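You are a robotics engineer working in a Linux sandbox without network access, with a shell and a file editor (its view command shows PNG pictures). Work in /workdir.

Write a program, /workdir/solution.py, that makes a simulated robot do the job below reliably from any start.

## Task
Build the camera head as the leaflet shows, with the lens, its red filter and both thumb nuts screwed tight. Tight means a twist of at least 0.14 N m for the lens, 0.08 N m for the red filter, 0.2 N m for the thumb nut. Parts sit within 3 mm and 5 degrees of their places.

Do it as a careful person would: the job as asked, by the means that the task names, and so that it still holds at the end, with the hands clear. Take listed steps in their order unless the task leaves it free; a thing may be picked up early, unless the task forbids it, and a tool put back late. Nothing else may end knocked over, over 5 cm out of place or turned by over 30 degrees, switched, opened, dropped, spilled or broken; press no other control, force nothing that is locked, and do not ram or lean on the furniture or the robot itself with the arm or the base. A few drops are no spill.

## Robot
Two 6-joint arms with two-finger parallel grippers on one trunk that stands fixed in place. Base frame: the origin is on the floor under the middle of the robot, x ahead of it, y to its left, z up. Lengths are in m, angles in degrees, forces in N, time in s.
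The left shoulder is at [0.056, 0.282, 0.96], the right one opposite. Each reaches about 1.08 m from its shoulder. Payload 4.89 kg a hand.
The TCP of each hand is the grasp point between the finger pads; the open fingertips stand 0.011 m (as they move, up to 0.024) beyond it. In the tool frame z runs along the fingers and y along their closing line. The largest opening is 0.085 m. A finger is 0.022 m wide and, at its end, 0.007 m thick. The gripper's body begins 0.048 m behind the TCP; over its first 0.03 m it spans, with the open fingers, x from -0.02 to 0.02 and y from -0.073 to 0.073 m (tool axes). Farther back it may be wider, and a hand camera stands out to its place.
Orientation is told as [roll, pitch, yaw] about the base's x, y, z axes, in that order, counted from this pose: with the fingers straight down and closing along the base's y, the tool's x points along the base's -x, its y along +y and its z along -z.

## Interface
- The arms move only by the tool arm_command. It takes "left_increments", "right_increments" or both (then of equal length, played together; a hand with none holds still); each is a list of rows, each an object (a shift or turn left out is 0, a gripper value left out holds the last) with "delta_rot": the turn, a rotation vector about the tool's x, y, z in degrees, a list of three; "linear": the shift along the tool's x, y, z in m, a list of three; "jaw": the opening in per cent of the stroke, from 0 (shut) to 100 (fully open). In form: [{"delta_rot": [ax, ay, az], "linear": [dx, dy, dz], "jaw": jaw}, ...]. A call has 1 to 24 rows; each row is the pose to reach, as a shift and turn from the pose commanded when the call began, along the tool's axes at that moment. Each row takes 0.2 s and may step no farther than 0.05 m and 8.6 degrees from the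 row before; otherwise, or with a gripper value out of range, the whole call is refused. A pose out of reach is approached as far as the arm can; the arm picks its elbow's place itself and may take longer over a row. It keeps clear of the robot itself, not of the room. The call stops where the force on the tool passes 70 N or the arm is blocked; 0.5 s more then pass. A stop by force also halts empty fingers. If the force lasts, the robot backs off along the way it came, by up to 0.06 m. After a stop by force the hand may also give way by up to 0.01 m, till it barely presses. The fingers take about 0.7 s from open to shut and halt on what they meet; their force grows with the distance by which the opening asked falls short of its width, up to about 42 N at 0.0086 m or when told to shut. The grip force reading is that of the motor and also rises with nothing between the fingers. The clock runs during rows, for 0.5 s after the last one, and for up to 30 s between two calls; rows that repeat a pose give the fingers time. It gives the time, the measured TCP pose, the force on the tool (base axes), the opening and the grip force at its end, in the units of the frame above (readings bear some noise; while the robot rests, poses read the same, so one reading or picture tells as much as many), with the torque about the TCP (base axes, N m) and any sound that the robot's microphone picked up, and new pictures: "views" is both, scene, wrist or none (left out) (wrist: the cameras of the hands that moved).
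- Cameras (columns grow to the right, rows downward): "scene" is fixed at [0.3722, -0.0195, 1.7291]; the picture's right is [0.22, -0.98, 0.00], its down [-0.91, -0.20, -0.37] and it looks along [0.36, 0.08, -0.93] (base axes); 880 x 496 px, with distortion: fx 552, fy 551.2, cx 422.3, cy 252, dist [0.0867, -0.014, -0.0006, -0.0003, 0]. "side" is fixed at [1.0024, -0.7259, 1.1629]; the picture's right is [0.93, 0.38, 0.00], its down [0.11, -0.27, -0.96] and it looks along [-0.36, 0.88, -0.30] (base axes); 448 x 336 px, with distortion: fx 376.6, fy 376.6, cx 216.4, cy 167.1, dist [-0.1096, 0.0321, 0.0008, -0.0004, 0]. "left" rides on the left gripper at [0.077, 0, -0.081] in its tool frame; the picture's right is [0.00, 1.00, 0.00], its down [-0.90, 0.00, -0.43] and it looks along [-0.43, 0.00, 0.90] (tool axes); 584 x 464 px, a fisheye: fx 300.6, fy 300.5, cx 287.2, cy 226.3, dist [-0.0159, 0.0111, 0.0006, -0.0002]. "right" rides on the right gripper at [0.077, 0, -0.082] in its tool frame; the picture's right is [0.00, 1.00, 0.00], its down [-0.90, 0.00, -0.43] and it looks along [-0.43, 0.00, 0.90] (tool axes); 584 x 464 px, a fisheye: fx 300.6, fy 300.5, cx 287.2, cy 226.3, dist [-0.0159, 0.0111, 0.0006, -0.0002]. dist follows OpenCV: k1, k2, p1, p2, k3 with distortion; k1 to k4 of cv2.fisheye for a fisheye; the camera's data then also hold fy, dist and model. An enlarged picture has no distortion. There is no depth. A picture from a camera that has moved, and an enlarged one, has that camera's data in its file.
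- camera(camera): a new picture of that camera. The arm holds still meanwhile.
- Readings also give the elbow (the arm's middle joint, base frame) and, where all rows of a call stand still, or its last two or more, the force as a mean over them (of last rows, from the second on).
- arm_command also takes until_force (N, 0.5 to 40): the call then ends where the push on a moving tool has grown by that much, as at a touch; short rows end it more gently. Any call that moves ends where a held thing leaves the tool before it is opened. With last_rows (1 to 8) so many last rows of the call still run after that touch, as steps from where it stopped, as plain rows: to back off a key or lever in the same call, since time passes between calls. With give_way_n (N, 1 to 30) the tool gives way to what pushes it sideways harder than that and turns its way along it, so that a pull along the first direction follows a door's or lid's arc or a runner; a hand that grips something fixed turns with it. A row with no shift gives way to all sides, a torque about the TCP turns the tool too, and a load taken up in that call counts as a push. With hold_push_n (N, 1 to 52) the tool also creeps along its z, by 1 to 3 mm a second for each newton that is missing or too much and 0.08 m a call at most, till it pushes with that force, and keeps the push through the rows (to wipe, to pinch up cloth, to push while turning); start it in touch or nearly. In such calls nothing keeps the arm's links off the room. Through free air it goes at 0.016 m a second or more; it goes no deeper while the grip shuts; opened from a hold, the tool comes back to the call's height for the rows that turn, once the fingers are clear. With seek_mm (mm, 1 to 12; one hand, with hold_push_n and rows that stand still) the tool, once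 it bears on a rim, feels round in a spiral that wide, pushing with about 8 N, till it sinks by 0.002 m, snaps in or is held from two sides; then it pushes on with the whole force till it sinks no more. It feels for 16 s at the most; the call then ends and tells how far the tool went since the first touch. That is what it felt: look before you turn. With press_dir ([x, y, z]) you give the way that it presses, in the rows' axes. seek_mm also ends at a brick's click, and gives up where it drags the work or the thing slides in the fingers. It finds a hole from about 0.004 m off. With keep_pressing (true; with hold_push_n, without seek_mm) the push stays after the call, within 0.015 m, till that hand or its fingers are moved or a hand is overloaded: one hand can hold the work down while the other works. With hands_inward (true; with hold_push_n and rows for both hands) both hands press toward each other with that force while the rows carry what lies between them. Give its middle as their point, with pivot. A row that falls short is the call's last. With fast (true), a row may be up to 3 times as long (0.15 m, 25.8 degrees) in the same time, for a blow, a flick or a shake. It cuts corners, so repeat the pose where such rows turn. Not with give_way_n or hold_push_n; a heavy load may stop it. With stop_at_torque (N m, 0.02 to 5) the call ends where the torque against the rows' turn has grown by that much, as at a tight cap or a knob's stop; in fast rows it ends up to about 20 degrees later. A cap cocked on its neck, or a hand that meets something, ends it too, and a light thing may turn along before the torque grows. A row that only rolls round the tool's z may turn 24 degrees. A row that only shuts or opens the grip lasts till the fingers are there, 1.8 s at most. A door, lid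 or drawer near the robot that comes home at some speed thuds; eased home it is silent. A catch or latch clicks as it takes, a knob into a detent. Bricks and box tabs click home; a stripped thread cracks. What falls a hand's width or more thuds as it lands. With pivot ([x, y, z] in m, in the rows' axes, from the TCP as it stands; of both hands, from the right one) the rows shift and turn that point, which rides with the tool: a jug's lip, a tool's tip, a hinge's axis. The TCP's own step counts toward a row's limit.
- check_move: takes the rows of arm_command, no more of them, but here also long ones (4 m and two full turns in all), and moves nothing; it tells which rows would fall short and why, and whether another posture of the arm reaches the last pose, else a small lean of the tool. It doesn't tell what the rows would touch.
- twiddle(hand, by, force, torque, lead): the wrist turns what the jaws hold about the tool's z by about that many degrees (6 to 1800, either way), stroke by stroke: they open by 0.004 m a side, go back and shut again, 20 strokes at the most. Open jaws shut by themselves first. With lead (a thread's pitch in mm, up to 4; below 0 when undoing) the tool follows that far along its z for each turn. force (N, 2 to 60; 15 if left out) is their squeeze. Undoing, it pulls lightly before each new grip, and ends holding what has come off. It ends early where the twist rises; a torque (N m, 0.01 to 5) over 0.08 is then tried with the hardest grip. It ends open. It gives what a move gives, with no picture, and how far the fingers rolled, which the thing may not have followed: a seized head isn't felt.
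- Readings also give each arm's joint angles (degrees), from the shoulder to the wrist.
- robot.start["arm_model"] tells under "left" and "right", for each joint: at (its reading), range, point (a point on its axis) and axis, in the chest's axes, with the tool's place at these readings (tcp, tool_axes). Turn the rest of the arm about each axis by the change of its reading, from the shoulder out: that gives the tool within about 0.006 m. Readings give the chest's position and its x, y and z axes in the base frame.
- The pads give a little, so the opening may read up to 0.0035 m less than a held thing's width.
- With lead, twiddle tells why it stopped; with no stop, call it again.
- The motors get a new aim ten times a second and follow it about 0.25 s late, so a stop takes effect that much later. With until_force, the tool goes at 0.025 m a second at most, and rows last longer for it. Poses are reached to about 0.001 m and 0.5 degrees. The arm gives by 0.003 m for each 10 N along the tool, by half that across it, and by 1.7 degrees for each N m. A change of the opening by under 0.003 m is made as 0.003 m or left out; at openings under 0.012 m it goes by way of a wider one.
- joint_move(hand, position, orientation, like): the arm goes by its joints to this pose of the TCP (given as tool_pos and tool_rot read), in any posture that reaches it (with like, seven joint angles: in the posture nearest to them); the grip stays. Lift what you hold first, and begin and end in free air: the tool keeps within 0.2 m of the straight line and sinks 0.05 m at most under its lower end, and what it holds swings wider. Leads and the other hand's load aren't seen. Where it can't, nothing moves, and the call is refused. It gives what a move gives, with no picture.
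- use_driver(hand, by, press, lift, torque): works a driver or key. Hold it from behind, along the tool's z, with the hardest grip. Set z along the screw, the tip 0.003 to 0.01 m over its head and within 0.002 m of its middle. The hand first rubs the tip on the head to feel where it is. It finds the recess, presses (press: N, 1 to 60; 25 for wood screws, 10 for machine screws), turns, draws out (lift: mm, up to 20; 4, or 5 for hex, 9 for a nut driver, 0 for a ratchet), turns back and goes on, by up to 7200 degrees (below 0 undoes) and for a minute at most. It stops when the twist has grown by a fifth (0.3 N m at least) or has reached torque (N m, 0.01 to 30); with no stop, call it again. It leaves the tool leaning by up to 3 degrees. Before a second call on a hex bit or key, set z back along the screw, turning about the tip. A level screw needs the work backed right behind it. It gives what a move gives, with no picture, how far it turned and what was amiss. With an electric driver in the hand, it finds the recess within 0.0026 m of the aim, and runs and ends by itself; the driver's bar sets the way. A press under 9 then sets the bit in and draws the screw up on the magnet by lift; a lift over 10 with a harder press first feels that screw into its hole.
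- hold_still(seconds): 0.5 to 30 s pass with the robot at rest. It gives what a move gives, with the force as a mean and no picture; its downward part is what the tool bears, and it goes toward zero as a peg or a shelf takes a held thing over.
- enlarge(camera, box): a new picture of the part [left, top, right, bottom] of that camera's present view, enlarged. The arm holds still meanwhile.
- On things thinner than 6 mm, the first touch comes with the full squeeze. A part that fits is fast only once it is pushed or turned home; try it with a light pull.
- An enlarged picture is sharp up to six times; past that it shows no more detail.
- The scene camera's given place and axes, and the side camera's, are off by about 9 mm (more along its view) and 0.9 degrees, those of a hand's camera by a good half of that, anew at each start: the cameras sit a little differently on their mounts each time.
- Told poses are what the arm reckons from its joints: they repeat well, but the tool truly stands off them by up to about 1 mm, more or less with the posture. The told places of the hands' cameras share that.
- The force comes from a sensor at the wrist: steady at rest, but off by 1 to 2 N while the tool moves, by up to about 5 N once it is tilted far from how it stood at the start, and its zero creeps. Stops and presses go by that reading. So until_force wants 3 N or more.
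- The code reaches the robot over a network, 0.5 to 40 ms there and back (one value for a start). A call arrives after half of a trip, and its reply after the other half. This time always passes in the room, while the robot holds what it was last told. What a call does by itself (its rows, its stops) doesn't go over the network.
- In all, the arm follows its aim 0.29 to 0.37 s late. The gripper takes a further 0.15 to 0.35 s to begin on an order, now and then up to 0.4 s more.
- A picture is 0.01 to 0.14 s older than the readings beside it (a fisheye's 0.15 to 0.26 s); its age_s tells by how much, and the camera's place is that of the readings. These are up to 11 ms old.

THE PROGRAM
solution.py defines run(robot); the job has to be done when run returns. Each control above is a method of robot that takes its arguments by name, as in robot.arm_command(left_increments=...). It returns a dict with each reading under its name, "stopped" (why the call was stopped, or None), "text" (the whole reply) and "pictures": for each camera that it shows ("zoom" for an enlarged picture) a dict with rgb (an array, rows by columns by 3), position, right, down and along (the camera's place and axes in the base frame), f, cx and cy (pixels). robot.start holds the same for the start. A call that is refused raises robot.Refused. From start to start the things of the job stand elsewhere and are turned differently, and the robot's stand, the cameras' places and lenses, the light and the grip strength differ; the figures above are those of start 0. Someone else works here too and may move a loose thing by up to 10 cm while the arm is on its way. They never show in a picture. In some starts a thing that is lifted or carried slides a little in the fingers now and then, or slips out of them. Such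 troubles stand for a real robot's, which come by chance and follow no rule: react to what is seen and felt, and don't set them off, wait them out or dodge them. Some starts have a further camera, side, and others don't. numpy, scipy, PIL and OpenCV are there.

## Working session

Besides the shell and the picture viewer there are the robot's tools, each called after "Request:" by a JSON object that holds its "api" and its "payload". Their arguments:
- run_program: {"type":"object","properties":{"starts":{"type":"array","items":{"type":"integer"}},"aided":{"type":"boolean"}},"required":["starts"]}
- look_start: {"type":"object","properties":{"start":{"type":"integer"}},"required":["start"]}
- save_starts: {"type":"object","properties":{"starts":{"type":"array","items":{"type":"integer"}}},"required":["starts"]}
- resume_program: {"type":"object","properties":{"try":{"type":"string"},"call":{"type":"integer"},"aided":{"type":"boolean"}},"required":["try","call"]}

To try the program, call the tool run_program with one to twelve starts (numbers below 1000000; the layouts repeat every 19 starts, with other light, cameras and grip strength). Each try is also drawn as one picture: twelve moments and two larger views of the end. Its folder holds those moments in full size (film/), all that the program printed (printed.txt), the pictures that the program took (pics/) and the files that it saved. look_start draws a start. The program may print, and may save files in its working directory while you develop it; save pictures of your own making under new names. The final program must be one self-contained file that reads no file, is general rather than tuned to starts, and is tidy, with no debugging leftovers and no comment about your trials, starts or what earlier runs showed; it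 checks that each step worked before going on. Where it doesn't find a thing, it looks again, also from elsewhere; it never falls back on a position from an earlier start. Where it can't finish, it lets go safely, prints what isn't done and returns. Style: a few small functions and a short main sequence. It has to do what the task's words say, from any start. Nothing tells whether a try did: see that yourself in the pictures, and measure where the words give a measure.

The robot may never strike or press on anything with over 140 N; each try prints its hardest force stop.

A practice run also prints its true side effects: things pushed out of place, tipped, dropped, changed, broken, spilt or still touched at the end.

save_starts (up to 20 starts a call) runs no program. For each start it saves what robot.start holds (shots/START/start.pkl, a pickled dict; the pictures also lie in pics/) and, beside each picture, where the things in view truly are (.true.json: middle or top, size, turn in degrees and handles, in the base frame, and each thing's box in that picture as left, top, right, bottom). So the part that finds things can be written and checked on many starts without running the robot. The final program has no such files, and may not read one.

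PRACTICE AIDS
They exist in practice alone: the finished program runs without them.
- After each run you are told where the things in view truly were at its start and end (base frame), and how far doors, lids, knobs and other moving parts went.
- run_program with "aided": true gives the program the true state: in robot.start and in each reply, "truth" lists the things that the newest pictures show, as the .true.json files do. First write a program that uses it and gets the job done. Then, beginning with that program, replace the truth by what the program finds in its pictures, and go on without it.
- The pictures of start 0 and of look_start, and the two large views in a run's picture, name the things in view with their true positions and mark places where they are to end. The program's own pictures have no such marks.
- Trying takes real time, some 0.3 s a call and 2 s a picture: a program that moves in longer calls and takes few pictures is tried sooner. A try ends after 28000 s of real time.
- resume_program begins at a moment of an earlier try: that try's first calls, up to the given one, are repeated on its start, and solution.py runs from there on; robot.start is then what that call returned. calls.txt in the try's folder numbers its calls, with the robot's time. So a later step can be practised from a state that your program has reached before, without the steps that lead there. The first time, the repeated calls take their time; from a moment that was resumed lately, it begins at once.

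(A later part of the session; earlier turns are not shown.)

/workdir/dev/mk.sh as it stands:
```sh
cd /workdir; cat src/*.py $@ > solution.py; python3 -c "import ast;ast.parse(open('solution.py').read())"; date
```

```bash
cd /workdir && sed -i '114s/    fits = \[/    fitted = [/; 115s/for pose in fits)/for pose in fitted)/' src/b_vision.py && sed -n 111,116p src/b_vision.py && bash dev/mk.sh && python -m py_compile solution.py && wc -l solution.py && sed -n 420,860p solution.py
```

```text
def refit(shape, pose, views, leeway, reaches):
    """Fits from the pose and, as highlight and shadow run along a lying spacer, from beside it too; gives agreement and pose."""
    sides = range(-3, 4) if shape is SPACER and abs(pose.axis[2]) < 0.7 else [0]
    fitted = [fit(shape, pose.moved(cross(pose.axis, Z) * side * 2.5 * MM), views, leeway, reaches) for side in sides]
    return max(((agreement(shape, pose, views), pose) for pose in fitted), key=lambda entry: entry[0])

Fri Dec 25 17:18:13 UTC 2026
1299 solution.py


class Hand:
    def __init__(self, robot, side):
        self.robot, self.side = robot, side
        self.sign = 1 if side == "left" else -1
        self.shoulder = np.add(robot.start["arm_model"][side]["point"][0], robot.start["chest position"])
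        self.fisheye = robot.start["pictures"][side]
        self.mount = CAMERA_MOUNT
        self.home = Pose(np.array([0.36, 0.53 * self.sign, 1.15]), FINGERS_DOWN)
        self.read(robot.start)

    def read(self, reply):
        own = lambda name: np.array(reply[f"{self.side}_{name}"])
        self.tool = Pose(own("tool_pos"), Rotation.from_euler("xyz", own("tool_rot"), True).as_matrix() @ FINGERS_DOWN)
        self.opening = float(own("gripper_width"))
        return reply

    def posture(self, tool, reserve=0.008):
        """Elbow, wrist points and wrist roll for a tool pose, or None out of reach."""
        wrist = tool.p - WRIST_TO_TCP * tool.axis
        ray = wrist - self.shoulder
        if norm(ray[:2]) < 0.2:
            return None
        across = level(heading(ray) + 90 + self.sign * np.degrees(np.arcsin(WRIST_SIDE / norm(ray[:2]))))
        link = cross(tool.axis, across)
        bend = wrist - WRIST_LINK * unit(link)
        knee = bend + self.sign * WRIST_SIDE * across
        span = norm(knee - self.shoulder)
        roll = np.degrees(np.arctan2(link @ tool.R[:, 1], -link @ tool.R[:, 0]))
        fold = self.sign * across @ tool.axis
        if not (-0.95 < fold < 0.8 and 0.2 < span < UPPER_ARM + FOREARM - reserve and abs(roll) < 168):
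            return None
        chord = (knee - self.shoulder) / span
        along = (span ** 2 + UPPER_ARM ** 2 - FOREARM ** 2) / (2 * span)
        elbow = self.shoulder + along * chord + np.sqrt(UPPER_ARM ** 2 - along ** 2) * cross(chord, across)
        return Posture(elbow, knee, bend, wrist, roll)

    def balls(self, tool, opening):
        """Balls (x, y, z, radius) that cover hand and arm, or None out of reach."""
        posture = self.posture(tool)
        if posture is None:
            return None
        elbow, knee, bend, wrist, _ = posture
        arm = [wrist + 0.02 * tool.axis, wrist - 0.02 * tool.axis, bend, (bend + knee) / 2, *np.linspace(knee, elbow, 6),
               *np.linspace(elbow, self.shoulder, 5) + bend - knee]
        hand = hand_balls(round(opening, 3))
        return np.c_[np.vstack([tool(hand[:, :3]), arm]), np.r_[hand[:, 3], [0.065] * len(arm)]]

    def shortfall(self, tool, reserve=0.008):
        """The least shift towards the shoulder, of some centimetres at most, that brings a tool pose within reach."""
        shifts = np.outer(np.arange(0, 0.045, 0.002), -level(heading(tool.p - self.shoulder)))
        return next((shift for shift in shifts if self.posture(tool.moved(shift), reserve)), shifts[0])

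    def outward(self, point):
        """The axis about which fingers at that point lean away from the shoulder."""
        return level(heading(point - self.shoulder) - 90)

    def split(self, tool):
        """A tool pose as place, lean and yaw, the yaw counted as the wrist has to wind."""
        lean = swing(-Z, tool.axis)
        yaw = heading(-(turn(-lean) @ tool.R)[:, 0])
        posture = self.posture(tool, 0)
        ahead = heading(tool.p - self.shoulder) - (posture.roll if posture else 0)
        return np.r_[tool.p, lean, ahead + wrap(yaw - ahead)]

    @staticmethod
    def path(a, b, step=0.04):
        """Tool poses between two split ones, eased in and out."""
        count = max(norm(b[:3] - a[:3]) / step, (norm(b[3:6] - a[3:6]) + abs(b[6] - a[6])) / 8)
        pace = np.minimum(np.arange(1, int(count) + 4), 2.0)
        pace = np.minimum(pace, pace[::-1])
        mixes = [a + (b - a) * share for share in np.cumsum(pace) / pace.sum()] if count > 1e-3 else [b]
        return [Pose(m[:3], turn(m[3:6]) @ fingers_down(m[6])) for m in mixes]

    def command(self, rows, **options):
        """Plays the rows; gives the reason if they were stopped."""
        stopped = self.read(self.robot.arm_command(**{f"{self.side}_increments": rows}, **options))["stopped"]
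        if stopped and "left the tool" in stopped:
            raise Failed("it slipped out of the fingers")
        return stopped

    def play(self, poses):
        for first in range(0, len(poses), 22):
            back = self.tool.inverse()
            steps = [back @ pose for pose in poses[first:first + 22]]
            rows = [{"linear": s.p.tolist(), "delta_rot": turn_of(s.R).tolist()} for s in steps]
            stopped = self.command(rows + rows[-1:] * 2)
            if stopped:
                raise Failed(stopped)

    def move(self, goal, step=0.04):
        self.play(self.path(self.split(self.tool), self.split(goal), step))

    def holds(self, shape):
        return -0.0045 < self.opening - shape.width < 0.002

    def rest(self):
        self.read(self.robot.hold_still(seconds=1))

    def twiddle(self, by, lead, torque):
        """Turns what is between the fingers; gives how far they rolled and whether the twist rose to torque."""
        reply = self.read(self.robot.twiddle(hand=self.side, by=by, force=15, lead=lead, torque=float(torque)))
        return abs(reply["fingers rolled"]), "twist" in (reply["stopped"] or "")

    def jaws(self, opening):
        self.command([{"jaw": float(np.clip(opening / STROKE, 0, 1) * 100)}])

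    def settle(self, goal, point=(0, 0, 0)):
        """Goes to the goal, most exactly with that point of the tool. The arm leaves out tiny steps, so it comes in by longer ones."""
        aside = goal.nudged(np.array([0, 0, -3, 0, 0, 1.5]))
        self.move(goal)
        for _ in range(4):
            if norm(turn_of(self.tool.R.T @ goal.R)) > 0.35:
                self.play([aside, aside, goal])
        for share in (1, 0.6, 0.5):
            miss = self.tool.R.T @ (goal(point) - self.tool(point))
            if norm(miss) > 0.3 * MM:
                self.command([{"linear": (share * miss - Z * back).tolist()} for back in (0.003, 0.003, 0, 0)])

    def feel(self, shift, force):
        """Goes slowly along shift; tells whether it touched something."""
        rows = min(int(norm(shift) / 0.005) + 1, 24)
        steps = [{"linear": (self.tool.R.T @ shift * (row + 1) / rows).tolist()} for row in range(rows)]
        return bool(self.command(steps, until_force=force))

    def look(self, point, radius):
        """An enlarged picture of what lies within radius of point."""
        seen = (self.tool @ self.mount).inverse()(point)
        focal, size = self.fisheye["f"], self.fisheye["rgb"].shape[1::-1]
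        pixel = [self.fisheye["cx"], self.fisheye["cy"]] + unit(seen[:2]) * np.radians(angle(seen, Z)) * focal
        half = focal * max(np.arctan(radius / norm(seen)), 0.165)
        pixel = np.clip(pixel, half / 2, np.array(size) - half / 2)
        box = np.clip([pixel - half, pixel + half], 0, size).astype(int).ravel().tolist()
        picture = self.robot.enlarge(camera=self.side, box=box)["pictures"]["zoom"]
        return View.of(picture, Pose(self.tool.p, camera_pose(picture).R @ CAMERA_MOUNT.R.T), self.mount)


# ---------------------------------------------------------------- the bench and the way round it

def distance_to(things, points):
    return np.min([shape.distance(pose.inverse()(points)) for shape, pose in things], 0)


class Part:
    """A thing and its pose; held is its pose in the tool's axes while it is carried, pitch that of a thread it is on."""

    def __init__(self, shape, pose=None):
        self.shape, self.pose, self.held, self.pitch, self.used_spots = shape, pose, None, 0, []

    @property
    def middle(self):
        return self.pose(self.shape.middle)


class Bench:
    """What is known of the bench, and the hand that works at it. head is the body's shape with all built onto it so far."""

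    def __init__(self, robot):
        self.robot, self.to_do, self.head, self.parts = robot, list(SEATS), BODY, []
        self.hand, self.idle = Hand(robot, "right"), Hand(robot, "left")
        self.lookouts = cycle((None, self.hand, None, self.idle))
        self.board = self.body = self.leaflet = None

    @property
    def load(self):
        return next((part for part in self.parts if part.held), None)

    def things(self, spare=None):
        """Shapes and poses of all that stands on board and table, but for the spared part and the load."""
        parts = [(part.shape, part.pose) for part in self.parts if part.pose and part is not spare and not part.held]
        return [(PEGS, self.board), (self.head, self.body), (EASEL, self.leaflet)] + parts

    def room(self, balls, spare=None):
        """The least distance from the balls (x, y, z, radius) to anything."""
        idle = self.idle.balls(self.idle.home, STROKE)[-30:]
        to_idle = (norm(balls[:, None, :3] - idle[:, :3]) - idle[:, 3] - 0.025).min(1)
        to_things = distance_to([(BOARD, self.board), (SURROUNDINGS, self.board)] + self.things(spare), balls[:, :3])
        return (np.minimum(to_idle, to_things) - balls[:, 3]).min()

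    def clearance(self, tools, opening=None, spare=None, laden=True):
        """The least room that arm and load have at these tool poses; below zero out of reach."""
        balls = [self.hand.balls(tool, self.hand.opening if opening is None else opening) for tool in tools]
        if any(some is None for some in balls):
            return -1
        if laden and self.load:
            hull = self.load.held(self.load.shape.hull[::5])
            balls += [np.c_[tool(hull), np.zeros(len(hull))] for tool in tools]
        return self.room(np.vstack(balls), spare)

    def via(self, end, height, ease, lean):
        """A split pose raised to that height; to stay in reach it is eased towards the board's front or leans outward."""
        hub = self.board([0, -0.1, height])
        return np.r_[end[:2] + ease * (hub[:2] - end[:2]), max(end[2], hub[2]),
                     end[3:6] * (1 - ease) + self.hand.outward(end[:3]) * lean, end[6]]

    def route(self, start, goal):
        """The lowest clear way between two tool poses, if possible with room for a load to slide down in the fingers."""
        ends, ways = [self.hand.split(tool) for tool in (start, goal)], []
        wanted = min(0.026 if self.load else 0.015, self.clearance([start]), self.clearance([goal])) - 0.001
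        detours = (0, 0), (0.15, 0), (0, 12), (0, 25), (0.4, 0), (1, 0)
        for (ease, lean), height in product(detours, (0, 0.08, 0.12, 0.16, 0.2, 0.25, 0.32)):
            stops = [ends[0], *(self.via(end, height, ease, lean) for end in ends), ends[1]]
            legs = [(a, b) for a, b in zip(stops, stops[1:]) if norm(a - b) > 1e-4]
            ways.append((self.clearance([goal] + [tool for leg in legs for tool in self.hand.path(*leg, 0.012)]), legs))
            if ways[-1][0] > wanted:
                break
        room, legs = max(ways, key=lambda way: way[0])
        if room <= min(wanted, wanted / 2):
            raise Failed("no clear way for the arm")
        return [tool for leg in legs for tool in self.hand.path(*leg)]

    def travel(self, goal):
        hand = self.hand
        for _ in range(2):
            hand.play(self.route(hand.tool.moved(hand.shortfall(hand.tool)), goal))
            if norm(hand.tool.p - goal.p) < 0.003:
                break

    def stations(self, point, distance, count, slant=10):
        """Clear tool poses that look at point from unlike sides, as near to slant (degrees from above) as may be."""
        options = []
        for azimuth, tilt in product(range(0, 360, 15), (0, 10, 20, 30, 40, 50)):
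            R = turn(Z * azimuth) @ turn(-Y * tilt) @ FINGERS_DOWN
            ray = R @ turn(-Y * 10) @ Z
            tool = Pose(point - ray * distance - R @ CAMERA_MOUNT.p, R)
            posture = self.hand.posture(tool, 0.02)
            if posture:
                options.append((abs(tilt + 10 - slant) + abs(posture.roll) / 12, tool, ray))
        chosen = []
        for _, tool, ray in sorted(options, key=lambda option: option[0]):
            if len(chosen) < count and all(angle(ray, other) > 24 for _, other in chosen) and self.clearance([tool]) > 0.025:
                chosen.append((tool, ray))
        return [tool for tool, _ in chosen]

    def easiest(self, tools, room=0.008, **options):
        """Of the tool poses that have room, the one that leans and winds the wrist least."""
        tools = [tool for tool in tools if self.clearance([tool], **options) > room]
        if not tools:
            raise Failed("the camera body is out of reach")
        return min(tools, key=lambda tool: angle(tool.axis, -Z) * 20 + abs(self.hand.posture(tool).roll))

    def above(self, place, yaws=(90, -90)):
        """A tool pose at that place on the body, fingers down at one of the yaws, leaning only if it must."""
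        point = self.body(place)
        return self.easiest(Pose(point, turn(self.hand.outward(point) * lean) @ self.body.R @ fingers_down(yaw))
                            for lean in range(-30, 45, 5) for yaw in yaws)

    def views(self, point, radius, distance=0.2, count=2, slant=20):
        """Goes and looks at point from several sides."""
        for tool in self.stations(point, distance, count, slant):
            self.travel(tool)
            yield self.hand.look(point, radius)


# ---------------------------------------------------------------- finding things

def spun(R, span, step):
    """R turned about its z by up to span degrees either way."""
    return [R @ turn(Z * yaw) for yaw in np.arange(-span, span, step)]


def overview(bench, ahead):
    """A view of all that lies ahead: the scene camera's, and every other time that of a raised hand. Parks both hands."""
    for hand in (bench.hand, bench.idle):
        hand.move(hand.tool.moved(Z * 0.03))
        hand.move(hand.home)
    hand = next(bench.lookouts)
    if hand:
        hand.move(Pose(np.array([0.5, 0.15 * hand.sign, 1.22]), FINGERS_DOWN))
        view = hand.look(ahead, 0.55)
        hand.move(hand.home)
        return view
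    box = [0, 0, *bench.robot.start["pictures"]["scene"]["rgb"].shape[1::-1]]
    picture = bench.robot.enlarge(camera="scene", box=box)["pictures"]["zoom"]
    return View.of(picture, camera_pose(picture))


def find_bench(bench):
    """Finds board, body and leaflet roughly, and picks the nearer hand to work with."""
    ahead = np.array([0.7, 0, BOARD_TOP])
    views = [overview(bench, ahead)]
    _, board = recognise(BOARD, ahead, spun(np.eye(3), 90, 2), views, 0.55, 5 * MM, [Z])
    board = board if board.R[:, 1] @ board.p > 0 else board @ upright((0, 0, 0), 180)
    score, body = recognise(BODY, board(BODY.middle), spun(board.R, 90, 6), views, 0.15, 2.5 * MM, [Z])
    if score < 0.45:
        raise Failed("no board with a camera body on it shows")
    leanings = [R @ turn(-X * 30) for R in spun(board.R, 27, 3)]
    _, leaflet = max((recognise(LEAFLET, board([x, 0.3, 0.121]), leanings, views, 0.1, 6 * MM, [Z * 0.87 - Y * 0.5])
                      for x in (-0.15, 0, 0.15)), key=lambda found: found[0])
    bench.board, bench.body, bench.leaflet = board, body, leaflet
    bench.hand, bench.idle = sorted((bench.hand, bench.idle), key=lambda hand: norm(hand.shoulder - body.p) + 0.1 * hand.sign)


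def body_in(view, head, body, doubt):
    """The body's pose as one view shows it, of its two alike ways round the one nearer to body; doubt is that in its height (mm)."""
    _, seen = recognise(head, body(head.middle), spun(body.R, 90, 4), [view], 0.12, 1.2 * MM, [Z])
    seen = fit(head, seen, [view], (8, 8, doubt, doubt / 8, doubt / 8, 2), (4, 4, 3, 3, 2, 1.5, 1, 0.7))
    return upright(seen.p, heading(body.R[:, 0]) + wrap(2 * heading(body.R.T @ seen.R[:, 0])) / 2)


def sight_marks(hand, body, marks):
    """Enlarges each of these marks of the body; gives view, place and pixel of those that show well."""
    for mark, place in marks:
        view = hand.look(body(place), 0.02)
        _, pose = recognise(mark, body(place), [body.R], [view], 4 * MM, 0.2 * MM)
        pose = fit(mark, pose, [view], (1, 1, 0, 0, 0, 0), (0.4, 0.3, 0.25))
        if agreement(mark, pose, [view], 0.25) > 0.45:
            yield view, place, view.pixels(pose.p)


def resect(body, mount, sightings, leeway):
    """The body's pose and the camera's mount that explain the sightings best, and the misfits left (mm)."""
    def misfit(change):
        errors = []
        for view, place, pixel in sightings:
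            view.mount, point = mount.nudged(change[6:]), body.nudged(change[:6])(place)
            errors += list((view.pixels(point) - pixel) / view.scale(point) / MM)
        return np.r_[errors, 0.1 * change / (np.array(leeway) + 1e-3)]

    result = least_squares(misfit, np.zeros(12), loss="soft_l1", f_scale=0.1)
    return body.nudged(result.x[:6]), mount.nudged(result.x[6:]), abs(result.fun[:-12])


def calibrate(bench):
    """Finds how the camera sits on the hand, and the body's pose, from views of the body from far and near."""
    hand, body, sightings = bench.hand, bench.body, []
    bench.parts = [Part(SPACER, bench.board @ upright(peg.origin)) for peg in PEGS.solids]
    leeway = (10, 10, 10, 0.1, 0.1, 3, 10, 10, 10, 1, 1, 1)
    for count, slant in ((2, 20), (1, 50)):
        for view in bench.views(body(Z * 0.07), 0.11, 0.2, count, slant):
            body = body_in(view, BODY, body, 8)
            sightings += sight_marks(hand, body, MARKS)
    body, hand.mount, _ = resect(body, CAMERA_MOUNT, sightings, leeway)
    shift = body.p - bench.body.p
    bench.board, bench.leaflet, bench.body = bench.board.moved(shift), bench.leaflet.moved(shift), body
    for (_, stud), yaws in zip(MARKS, ((0, 20, -20), (180, 160, 200))):
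        bench.travel(bench.above(stud + Z * 0.04, yaws))
        sightings += sight_marks(hand, body, MARKS)
    bench.body, hand.mount, misfits = resect(body, CAMERA_MOUNT, sightings, leeway)
    if len(sightings) < 9 or np.median(misfits) > 0.2:
        raise Failed("the views of the camera body disagree")


def attitudes(shape, tilts, step):
    """Turns of a part with its axis at these tilts from upright, about step degrees apart."""
    if shape is RING:
        return [turn(Z * yaw) @ turn(X * tilt) for tilt in tilts if tilt % 180 == 0 for yaw in range(0, 180, step)]
    return [turn(Z * yaw) @ turn(X * tilt) for tilt in tilts
            for yaw in np.arange(0, 360, step / max(np.sin(np.radians(tilt)), 1e-3))]


def tone(shape, image):
    """How much each pixel looks like the part: brass for a nut, dark for the lens, else unlike the ground."""
    red, green, blue = cv2.split(image)
    ratio = image / (cv2.medianBlur(np.uint8(255 * np.nan_to_num(image, nan=np.nanmedian(image))), 61) + 1.0) * 255
    tones = {NUT: (np.minimum(red, green) - blue) / (green + blue + 0.01) / 0.2, LENS: (1 - ratio[..., 0]) / 0.35}
    return np.nan_to_num(np.clip(tones.get(shape, abs(1 - ratio[..., 1]) / 0.3), 0, 1))


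def blot_out(image, view, solid, pose):
    points = pose(np.vstack([points for points, _ in solid.edges(Z, 0.01)]))
    hull = cv2.convexHull(np.int32(view.pixels(points[view.camera.inverse()(points)[:, 2] > 0.02])))
    cv2.fillConvexPoly(image, hull, 0)
    cv2.polylines(image, [hull], True, 0, 3)


def blobs(bench, shape, seen):
    """Likeness, place and view of the blobs in the views seen that might be such a part, apart from known things."""
    known = [(solid, part.pose) for part in bench.parts if part.pose and (shape is not NUT or part.shape is NUT)
             for solid in part.shape.solids]
    known += [(LEAFLET.solids[0], bench.leaflet)] + [(solid, bench.body) for solid in bench.head.solids[1:]]
    grain, half = 2 * MM, 100
    for place, view in seen:
        flat = view.levelled(place, grain, half)
        likeness = tone(shape, flat.image)
        for solid, pose in known:
            blot_out(likeness, flat, solid, pose)
        near, far = (cv2.GaussianBlur(likeness, (0, 0), share * shape.width / grain) for share in (0.3, 0.9))
        likeness = 1.2 * near - 2 * far
        for row, column in np.argwhere((likeness == cv2.dilate(likeness, np.ones((15, 15)))) & (likeness > 0.04)):
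            yield likeness[row, column], place + [(column - half) * grain, (half - row) * grain, 0], view


def candidates(bench, shape, seen):
    """Distinct poses at which a part of that shape may lie, likeliest first. The ring is told by its outline alone."""
    seeds = [(0, *sight) for sight in seen] if shape is RING else sorted(blobs(bench, shape, seen), key=lambda seed: -seed[0])
    count, radius, rests = 12, 0.18 if shape is RING else 0.7 * shape.reach, [((0, 40, 90, 180), shape.height / 2)]
    if shape is SPACER:  # it is faint, often shows by one end only, and has its middle far lower when it lies
        count, radius, rests = 40, 1.2 * shape.reach, [((0,), shape.height / 2), ((90,), shape.width / 2)]
    found, poses = [], []
    for (likeness, place, view), (tilts, height) in product(seeds[:count], rests):
        score, pose = recognise(shape, place + Z * height, attitudes(shape, tilts, 12), [view], radius,
                                max(1.2 * MM, shape.reach / 40), shape.freedoms)
        found.append((score + likeness / 2, pose))
    for score, pose in sorted(found, key=lambda entry: -entry[0]):
        if score > 0.45 and all(norm(pose(shape.middle) - other(shape.middle)) > 0.02 for other in poses):
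            poses.append(pose)
    return poses


def sweep(bench, places):
    """Views from high up of these places (x, y in the board's axes)."""
    places = [bench.board([x, y, 0]) for x, y in places]
    return [(place, view) for place in places for view in bench.views(place, 0.17, 0.35, 1, 10)]


WHOLE_BOARD = [(x, -0.08) for x in (0.3, 0.1, -0.1, -0.3)] + [(x, 0.15) for x in (-0.3, -0.1, 0.1, 0.3)]


def survey(bench):
    """Looks over the board, puts board and leaflet right and finds the loose parts."""
    seen = sweep(bench, WHOLE_BOARD)
    views = [view for _, view in seen]
    bench.board = fit(BOARD, bench.board, views, (8, 8, 0, 0, 0, 1.5), (12, 8, 5, 3, 2))
    if agreement(BOARD, bench.board, views, 3) < 0.4:
        raise Failed("the board isn't where it seemed to be")
    bench.leaflet = fit(LEAFLET, bench.leaflet, views, (10, 10, 5, 1, 1.5, 1.5), (15, 10, 6, 4, 2))
    bench.parts = [Part(SPACER, bench.board @ upright(peg.origin)) for peg in PEGS.solids]
    for shape in (RING, NUT, NUT, FILTER, LENS):
        bench.parts.append(Part(shape, *candidates(bench, shape, seen)[:1]))
    for part in bench.parts[len(PEGS.solids):]:
        locate(bench, part)


def close_fit(bench, part, middle, turns, views, radius, leeway):
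    """Fits the part near middle; gives a score and the pose. The score is lower if it floats or sinks, 0 inside the head or its twin."""
    shape, freedoms = part.shape, [axis for axis, doubt in zip(np.eye(3), leeway[3:]) if doubt > 1]
    _, pose = recognise(shape, middle, turns, views, radius, shape.reach / 45, freedoms)
    score, pose = refit(shape, pose, views, leeway, (1.5, 1, 0.7, 0.5, 0.35, 0.35))
    lookalikes = [thing for thing in bench.things(part) if thing[0] in (shape, bench.head)]
    if shape is not RING and distance_to(lookalikes, pose(shape.middle)) < -4.5 * MM:
        return 0, pose
    gap = bench.room(np.c_[pose(shape.hull), np.zeros(len(shape.hull))], part)
    return score - 0.12 * min(abs(gap) / 0.004, 1) ** 2, pose


def resting_middle(bench, part, R):
    """Where the part's middle would be, were it turned to R and resting on table, board or base plate."""
    ground = bench.board.p[2] - 2 * BOARD.solids[0].half[2]
    for shape, pose, top in ((BOARD, bench.board, 0), (BODY, bench.body, PLATE_TOP)):
```

```bash
cd /workdir && sed -n 860,1300p solution.py
```

```text
    for shape, pose, top in ((BOARD, bench.board, 0), (BODY, bench.body, PLATE_TOP)):
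        if (abs(pose.inverse()(part.middle)) < shape.solids[0].half)[:2].all():
            ground = pose.p[2] + top
    return np.r_[part.middle[:2], ground - ((part.shape.hull - part.shape.middle) @ R[2]).min()]


def fits(bench, part, views):
    """Scores and poses of the part in one attitude after another, either end up."""
    shape = part.shape
    if shape is SPACER:  # its faint flanks tell depth and tilt poorly, so it is first taken to stand or lie on the ground
        for tilt, leeway in ((0, (3, 3, 1, 0, 0, 0)), (90, (3, 0.5, 3, 0.5, 5, 0))):
            turns = attitudes(shape, [tilt], 12)
            yield [close_fit(bench, part, resting_middle(bench, part, turns[0]), turns, views, 0.02, leeway)]
    for tilts in ((0, 20), (90, 75, 105), (40, 55), (160, 180), (125, 140)):
        if turns := attitudes(shape, tilts, 12):
            middle = resting_middle(bench, part, turns[0]) if shape is SPACER else part.middle
            _, rough = recognise(shape, middle, turns, views, 0.02, min(shape.reach / 22, 2 * MM), shape.freedoms)
            yield [close_fit(bench, part, rough(shape.middle), [rough.R @ turn(X * flip)], views, shape.reach / 4,
                             (3, 3, 3, 5, 5, 5 * (shape is RING))) for flip in (0, 180)]


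def measure(bench, part):
    """Looks at the part from near and takes the best fit for its pose; gives the score of that."""
    shape, score, pose = part.shape, 0, part.pose
    views = list(bench.views(part.middle, shape.reach + 0.02))
    for found in fits(bench, part, views) if len(views) > 1 else ():
        score, pose = max([(score, pose), *found], key=lambda entry: entry[0])
        if score >= 0.62:
            break
    if shape is SPACER and pose.axis[2] < 0:
        pose = shape.flipped(pose)
    if score and angle(pose.axis, Z) < 4:
        pose = shape.about(pose(shape.middle), turn(swing(pose.axis, Z)) @ pose.R)
        pose = fit(shape, pose, views, (1, 1, 1, 0, 0, shape is RING), (0.5, 0.35))
    part.pose = pose
    return score


def whereabouts(bench, part):
    """Poses at which to look for the part: its last one, round that, on board and table, and fallen onto the head."""
    last, seat = [[bench.board.inverse()(part.middle)[:2]]] if part.pose else [], bench.to_do[0]
    yield from [part.pose] * len(last)
    for places in last + [WHOLE_BOARD, [(x * 1.5, y * 1.5) for x, y in WHOLE_BOARD]]:
        part.pose = None
        yield from candidates(bench, part.shape, sweep(bench, places))[:3]
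    for place in [seat.place] + [Z * BLOCK_TOP] * (part.shape is RING):
        yield bench.body @ upright(place)


def locate(bench, part):
    """Measures the part wherever it is now; a poor likeness counts only once no good one has shown anywhere."""
    for least_score in (0.47, 0.39):
        for part.pose in whereabouts(bench, part):
            if measure(bench, part) > least_score:
                return
        part.pose = None
    raise Failed(f"the {part.shape.name} is nowhere to be seen")


def sight_body(bench, head):
    """Measures the body's pose anew from where the hand is, finely by its bare stud tips; tells how far it had moved."""
    hand, before = bench.hand, bench.body
    view = hand.look(before(Z * 0.06), 0.12)
    body = body_in(view, head, before, 0)
    body = body.moved(Z * (before.p - body.p))
    bare = [(mark, place) for mark, place in MARKS[:2] if head.distance(place + Z * MM) > 0]
    sightings = list(sight_marks(hand, body, bare))
    if bare and not sightings or agreement(head, body, [view], 0.7) < 0.15:
        raise Failed("the camera body doesn't show")
    bench.body = resect(body, hand.mount, sightings, (2, 2, 0, 0, 0, 1) + (0,) * 6)[0]
    return norm(bench.body.p - before.p)


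# ---------------------------------------------------------------- picking up and setting down

APPROACH, LIFT, HOVER = 0.045, 0.045, STUD_TOP + 0.027
BITES = [(0, 1), (0, 0.6)] + [(side * aside * MM, depth) for aside, depth in ((6, 1), (6, 0.5), (9, 0.3), (9, 0)) for side in (1, -1)]
RESTS = (0,), (90, -90)  # the tilts of a part that stands, and of one that lies
Grip = namedtuple("Grip", "pose tool opening straight")


def backed(tool, distance=APPROACH):
    return tool.moved(-tool.axis * distance)


def hold(shape, spin, tilt, aside, depth):
    """The tool's pose in the part's axes; with tilt and aside 0 and depth 1 it takes the part straight from its top."""
    R = fingers_down(spin) @ turn(Y * tilt)
    return Pose(Z * (shape.height - shape.grip / 2) - R @ [aside, 0, fingertip(shape.width) - depth * shape.grip / 2], R)


def can_retake(bench, part, pose):
    """Whether the part, were it at pose, could be taken from its top or, if it lies, at a slant to stand it up."""
    tools = (pose @ hold(part.shape, spin, 50 * (pose.axis[2] < 0.9), 0, 1) for spin in range(0, 360, 10))
    return any(bench.clearance([tool, backed(tool)], min(part.shape.width + 0.024, STROKE), part, False) > 2 * MM
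               for tool in tools if angle(tool.axis, -Z) < 41 and bench.hand.posture(tool, 0.02))


def free_spots(bench, part):
    """Places on the board with room round them, in easy reach and on the part's way, best first; untried ones are preferred."""
    spots = bench.board([(x, y, 0) for x in np.arange(-0.26, 0.27, 0.02) for y in np.arange(-0.11, 0.12, 0.02)])
    room = distance_to(bench.things(part), spots + Z * 0.01) - part.shape.reach
    cost = 0.15 * norm(spots - bench.body.p) + 0.1 * norm(spots - bench.hand.shoulder) + 0.1 * norm(spots - part.middle)
    cost += sum(0.03 * (norm(spots - used) < 0.07) for used in part.used_spots) - np.minimum(room, 0.07)
    chosen = []
    for spot in spots[np.argsort(cost)]:
        if len(chosen) < 5 and all(norm(spot - other) > 0.07 for other in chosen) and can_retake(bench, part, upright(spot)):
            chosen.append(spot)
    return chosen


def set_down_pose(bench, part, held, spots, tilts, drop):
    """A tool pose that rests the part so held on a spot, or by drop above it, its axis at one of the tilts; or None."""
    shape, opening = part.shape, min(part.shape.width + 0.014, STROKE)
    unspin = turn(Z * (90 - heading(held.R[1])))
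    for tilt, spot in product(tilts, spots):
        R = turn(Y * tilt) @ unspin
        rest = Pose(-R @ shape.middle * [1, 1, 0] + Z * (drop - (shape.hull @ R[2]).min()), R)
        tools = [upright(spot, yaw) @ rest @ held.inverse() for yaw in range(0, 360, 15)]
        tools = [tool for tool in tools if angle(tool.axis, -Z) < 75 and bench.hand.posture(tool, 0.02)]
        for tool in sorted(tools, key=lambda tool: abs(bench.hand.posture(tool).roll)):
            near = [tool, backed(tool, 0.02), backed(tool), tool.moved(Z * 0.02)]
            if (all(bench.clearance(near, width, part, False) > 1 * MM for width in (shape.width, opening + 0.01))
                    and can_retake(bench, part, (tool @ held).moved(-Z * drop))):
                return tool
    return None


def grip_options(bench, part):
    """The grips within reach, best first, each with its tilt, aside and depth. Either end of a lying spacer may be its top."""
    shape, options = part.shape, []
    poses = [part.pose] + [shape.flipped(part.pose)] * bool(shape is SPACER and part.pose.axis[2] < 0.7)
    for pose, spin, tilt in product(poses, range(0, 360, 10), range(-180, 180, 10)):
        tool = pose @ hold(shape, spin, tilt, 0, 1)
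        lean, posture = angle(tool.axis, -Z), bench.hand.posture(tool)
        if lean < 66 and posture:
            cost = (lean ** 2 + min(tilt ** 2, 6000)) / 60 + abs(posture.roll) / 15 + 60 * abs(tool.R[2, 1])
            cost += 40 * abs(np.sin(np.radians(spin))) * (shape is RING)
            for (rank, bite), (tier, gap) in product(enumerate(BITES), enumerate((0.024, 0.014, 0.007))):
                straight = tilt == rank == 0
                options.append((cost + 15 * tier + 12 * rank - 150 * straight, spin, (tilt, *bite), gap, straight, pose))
    for _, spin, way, gap, straight, pose in sorted(options, key=lambda option: option[:4]):
        yield Grip(pose, pose @ hold(shape, spin, *way), min(shape.width + gap, STROKE), straight), way


def choose_grip(bench, part):
    """The best clear grip: straight from the top if that can be, else one with which to stand or lay the part elsewhere."""
    shape, spots = part.shape, free_spots(bench, part)

    def is_clear(tool, opening):
        checks = ([tool], opening), ([backed(tool, 0.02), backed(tool)], opening), ([tool, tool.moved(Z * LIFT)], shape.width, part)
        return all(bench.clearance(*check) > 1.2 * MM for check in checks)

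    @cache
    def can_set_down(way, *rest):
        return set_down_pose(bench, part, hold(shape, 0, *way).inverse(), spots, *rest) is not None

    clear = ((grip, way) for grip, way in grip_options(bench, part) if is_clear(grip.tool, grip.opening))
    for rest, options in zip(product(RESTS, (0, 4 * MM)), tee(clear, 4)):
        for grip, way in options:
            if grip.straight or can_set_down(way, *rest):
                return grip._replace(opening=min(grip.opening, shape.width + 0.014))
    bench.parts.sort(key=lambda other: other is part)  # its twin may be in the way, so that one is tried next
    raise Failed(f"no clear grip on the {shape.name}")


def pick(bench, part, grip):
    hand, shape = bench.hand, part.shape
    hand.jaws(grip.opening)
    bench.travel(backed(grip.tool))
    view = hand.look(part.middle, shape.reach + 0.01)
    score, pose = refit(shape, grip.pose, [view], (0.5, 0.5, 0.1, 0, 0, 0.5 * (shape is RING)), (1, 0.7, 0.5, 0.35))
    if score < 0.25:
        raise Failed(f"the {shape.name} has been moved")
    tool, part.pose = pose @ grip.pose.inverse() @ grip.tool, pose
    hand.settle(backed(tool, shape.grip + 0.008))
    if hand.feel(tool.p - hand.tool.p, 6):
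        hand.move(backed(tool))
        raise Failed(f"the fingers met something at the {shape.name}")
    hand.settle(tool)
    held = hand.tool.inverse() @ pose
    hand.jaws(0)
    if not hand.holds(shape):
        hand.jaws(grip.opening)
        hand.move(backed(tool))
        raise Failed(f"the grip on the {shape.name} missed")
    if part.pitch:
        unscrew(hand, part)
    part.held = shape.about(held(shape.middle) * [1, 0, 1], held.R @ turn(Z * (heading(held.R[1]) - 90) * (shape is not RING)))
    lift(bench, part)


def unscrew(hand, part):
    for _ in range(4):
        hand.twiddle(-1800, -part.pitch, 0.4)
        if hand.holds(part.shape):
            part.pitch = 0
            return
    raise Failed(f"the {part.shape.name} won't come off its thread")


def lift(bench, part):
    """Raises the held part straight up, clear of the studs if it is over the body."""
    foot = bench.body.inverse()(bench.hand.tool(part.held.p))
    rise = max(HOVER - foot[2], 0) if (abs(foot[:2]) < (0.08, 0.045)).all() else LIFT
    bench.hand.move(bench.hand.tool.moved(Z * rise), 0.015)


def regard(bench, part):
    """Measures how the part sits in the fingers; tells how far it has slid since that was last done."""
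    hand, shape, before = bench.hand, part.shape, part.held
    view = hand.look(hand.tool(part.held(shape.middle)), shape.reach + 0.008)
    pinch = upright(Z * (shape.height - shape.grip / 2))
    guesses = ((view.carrier @ part.held @ pinch).moved(-Z * drop) @ Pose(np.zeros(3), turn(Y * tilt)) @ pinch.inverse()
               for drop in np.arange(-3 * MM, shape.grip, 3 * MM) for tilt in range(-28, 29, 7))
    score, pose = best_fit(shape, guesses, [view], (1, 0.3, 1, 0.3, 2, 2 * (shape is RING)))
    if score < 0.35:
        raise Failed(f"the {shape.name} doesn't show in the fingers")
    part.held = view.carrier.inverse() @ pose
    return norm(part.held(shape.hull) - before(shape.hull)).max()


def let_go(bench, part):
    hand = bench.hand
    part.pose, part.held = hand.tool @ part.held, None
    hand.jaws(part.shape.width + 0.014)
    hand.move(backed(hand.tool), 0.02)


def set_down(bench, part):
    """Rests the held part on a free spot, upright if the grip allows; tries another spot where it meets something."""
    hand = bench.hand
    for last_try in (False, False, True):
        spots = free_spots(bench, part)
        tools = (set_down_pose(bench, part, part.held, spots, *rest) for rest in product(RESTS, (0, 3 * MM, 6 * MM)))
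        tool = next(filter(None, tools), None)
        if not tool:
            break
        rest = tool @ part.held
        part.used_spots.append(rest.p)
        bench.travel(tool.moved(Z * LIFT))
        if part.shape is not SPACER:  # one held at a slant shows end on, which tells nothing of its tilt
            with suppress(Failed):
                regard(bench, part)
        tool = rest @ part.held.inverse()
        if bench.clearance([tool], laden=False) > 0:
            hand.settle(tool.moved(Z * LIFT))
            hand.feel(-Z * (LIFT + 0.008), 4)
            if last_try or hand.tool.p[2] < tool.p[2] + 0.005:
                return let_go(bench, part)
            hand.move(tool.moved(Z * LIFT))
    raise Failed(f"no place to set the {part.shape.name} down")


def fetch(bench, part):
    """Ends with the part held straight from its top, by way of free spots where it lies awkwardly."""
    for _ in range(4):
        locate(bench, part)
        grip = choose_grip(bench, part)
        pick(bench, part, grip)
        if grip.straight:
            return
        set_down(bench, part)
    raise Failed(f"the {part.shape.name} won't stand upright")


# ---------------------------------------------------------------- putting it together

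def draw_near(bench):
    """Slides the body towards the robot by its lens mount, should a seat be too far off to be served from straight above."""
    hand = bench.hand
    tools = [bench.body @ upright([*seat.place[:2], HOVER]) @ hold(seat.shape, 90, 0, 0, 1) for seat in SEATS]
    shift = max((hand.shortfall(tool, 0.009) for tool in tools), key=norm)
    if shift.any():
        hand.jaws(MOUNT_RIM.width + 0.014)
        over = bench.above(Z * HOVER, (45, -135))
        bench.travel(over)
        hand.settle(over.moved(Z * (MOUNT_TOP - 7 * MM + fingertip(MOUNT_RIM.width) - HOVER)))
        hand.jaws(0)
        hand.move(hand.tool.moved(unit(shift) * min(norm(shift) + 0.01, 0.046)), 0.005)
        hand.jaws(MOUNT_RIM.width + 0.014)
        hand.move(Pose(np.r_[hand.tool.p[:2], over.p[2]], over.R))
        sight_body(bench, BODY)


def in_line(bench, part, seat, height, yaws):
    """The easiest tool pose that holds the part in line with its seat, its foot at that height."""
    place = np.r_[seat.place[:2], height]
    return bench.easiest((bench.body @ upright(place, yaw) @ part.held.inverse() for yaw in yaws), 2 * MM, laden=False)


def foot_height(bench, part):
    return bench.hand.tool(part.held.p)[2] - bench.body.p[2]


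def present(bench, part, seat):
    """Holds the part over its seat and measures both from there."""
    for _ in range(3):
        bench.travel(in_line(bench, part, seat, HOVER, (90, -90)))
        if sight_body(bench, bench.head) < 0.01:
            break
    regard(bench, part)


def aim(bench, part, seat):
    """Brings the part in line just above its seat, and looks whether it has slid in the fingers on the way."""
    hand, yaws = bench.hand, (0, 180) if part.shape is RING else (90, -90)
    for first in (True, False, False, False):
        if angle(part.held.axis, -Z) > (2.5 if seat.pitch else 10) or seat.pitch and norm(part.held.p[:2]) > 1.2 * MM:
            break
        if first:
            hand.move(in_line(bench, part, seat, HOVER, yaws))
        hand.settle(in_line(bench, part, seat, seat.entry + 0.004, yaws), part.held.p)
        if regard(bench, part) < 1 * MM:
            return
    raise Failed(f"the {part.shape.name} has slid in the fingers")


def insert(bench, part, seat):
    """Lowers the part until it rests in its seat or on its thread."""
    hand = bench.hand
    for _ in range(6):
        height = foot_height(bench, part)
        hand.feel(-Z * (height - seat.place[2] + 0.004), 4)
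        if not hand.holds(part.shape) or part.shape is not SPACER and regard(bench, part) > 4 * MM:
            break
        if foot_height(bench, part) < (seat.entry - 0.3 * MM if seat.pitch else seat.place[2] + 2 * MM):
            return
        if foot_height(bench, part) > height - 1 * MM:
            hand.command([{}] * 4, hold_push_n=6, seek_mm=2)
    raise Failed(f"the {part.shape.name} doesn't go in")


def square_up(hand, place):
    """Sets the open hand straight down over the place again; turning off centre would drag the body along."""
    hand.settle(Pose(np.r_[place[:2], hand.tool.p[2]], turn(swing(hand.tool.axis, -Z)) @ hand.tool.R))


def screw(bench, part, seat):
    """Runs the part down its thread, then tightens it with as much margin over the least twist as the grip bears."""
    hand, turned, due = bench.hand, 0, bench.body @ upright(seat.place)
    part.pose, part.held, part.pitch = hand.tool @ part.held, None, seat.pitch
    for _ in range(int((seat.entry - seat.place[2]) / MM / seat.pitch) + 3):
        rolled, snug = hand.twiddle(360, seat.pitch, 0.1)
        turned += rolled
        if snug and turned < 540:
            raise Failed(f"the {part.shape.name} has jammed on its thread")
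        square_up(hand, due.p)
        if snug and any(hand.twiddle(22, seat.pitch, seat.twist + margin)[1] for margin in np.linspace(0.06, 0, 7)):
            part.pose = due
            return hand.move(backed(hand.tool), 0.02)
    raise Failed(f"the {part.shape.name} doesn't get tight")


def confirm(bench, seat):
    """Looks whether the part sits in its seat, from several sides if need be, and counts it to the head."""
    shape, head = seat.shape, bench.head.joined(seat.shape, seat.place)
    for yaw in (90, 45, 135):
        with suppress(Failed):
            bench.travel(bench.above(np.r_[seat.place[:2], HOVER + 0.03], (yaw, yaw - 180)))
            sight_body(bench, head)
            due = bench.body @ upright(seat.place)
            view = bench.hand.look(due(shape.middle), shape.reach + 0.01)
            score, pose = best_fit(shape, (due.moved(Z * rise * MM) for rise in (0, 2.5, 5)), [view], (0.2, 0.2, 2, 1, 1, 0.3))
            off = due.inverse() @ pose
            if score > 0.45 and norm(off.p[:2]) < 2 * MM and -4 * MM < off.p[2] < 2.5 * MM and norm(turn_of(off.R)) < 3:
                bench.head = head
                return
    raise Failed(f"the {shape.name} doesn't sit right")


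def install(bench, seat):
    part = next(part for part in bench.parts if part.shape is seat.shape)
    fetch(bench, part)
    present(bench, part, seat)
    aim(bench, part, seat)
    insert(bench, part, seat)
    if seat.pitch:
        screw(bench, part, seat)
    else:
        let_go(bench, part)
    confirm(bench, seat)
    bench.parts.remove(part)


# ---------------------------------------------------------------- the job

def get_bearings(bench):
    find_bench(bench)
    calibrate(bench)
    survey(bench)
    draw_near(bench)


def recover(bench):
    """Frees the hand after a failed step. A part still held is set down; one that was lost is expected below the hand."""
    hand, part = bench.hand, bench.load
    hand.rest()
    if part and hand.holds(part.shape):
        lift(bench, part)
        return set_down(bench, part)
    if part:
        below = hand.tool(part.held(part.shape.middle))
        part.pose, part.held = upright([*below[:2], bench.board.p[2]]), None
    hand.jaws(hand.opening + 0.006)
    hand.move(hand.tool.moved(Z * max(BOARD_TOP + HOVER + 0.03 - hand.tool.p[2], 0.01)), 0.02)


def persist(bench, step, *details):
    """Does a step, starting it over where it fails; tells whether it was done."""
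    for attempt in range(8):
        try:
            if attempt:
                recover(bench)
            step(bench, *details)
            return True
        except (Failed, bench.robot.Refused, cv2.error, ValueError) as trouble:
            print(f"{step.__name__}: {trouble}")
    return False


def withdraw(bench):
    """Leaves the hand empty and clear of the work."""
    with suppress(Failed):
        recover(bench)
    if bench.load:
        bench.hand.feel(Z * (BOARD_TOP - bench.hand.tool.p[2]), 4)
        let_go(bench, bench.load)
    if bench.board:
        bench.travel(bench.hand.home)


def run(robot):
    bench = Bench(robot)
    if persist(bench, get_bearings):
        while bench.to_do and persist(bench, install, bench.to_do[0]):
            bench.to_do.pop(0)
    persist(bench, withdraw)
    missing = ", ".join(seat.shape.name for seat in bench.to_do)
    print(f"Not fitted: {missing}" if missing else "The camera head is built.")
```

```bash
cd /workdir && cp solution.py dev/solution_044.py && md5sum solution.py && grep -c "fitted = " solution.py && grep -nE "open\(|pickle|import os|truth" solution.py
```

```text
de21fb3293859df8593bf05e22756d81  solution.py
1
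```

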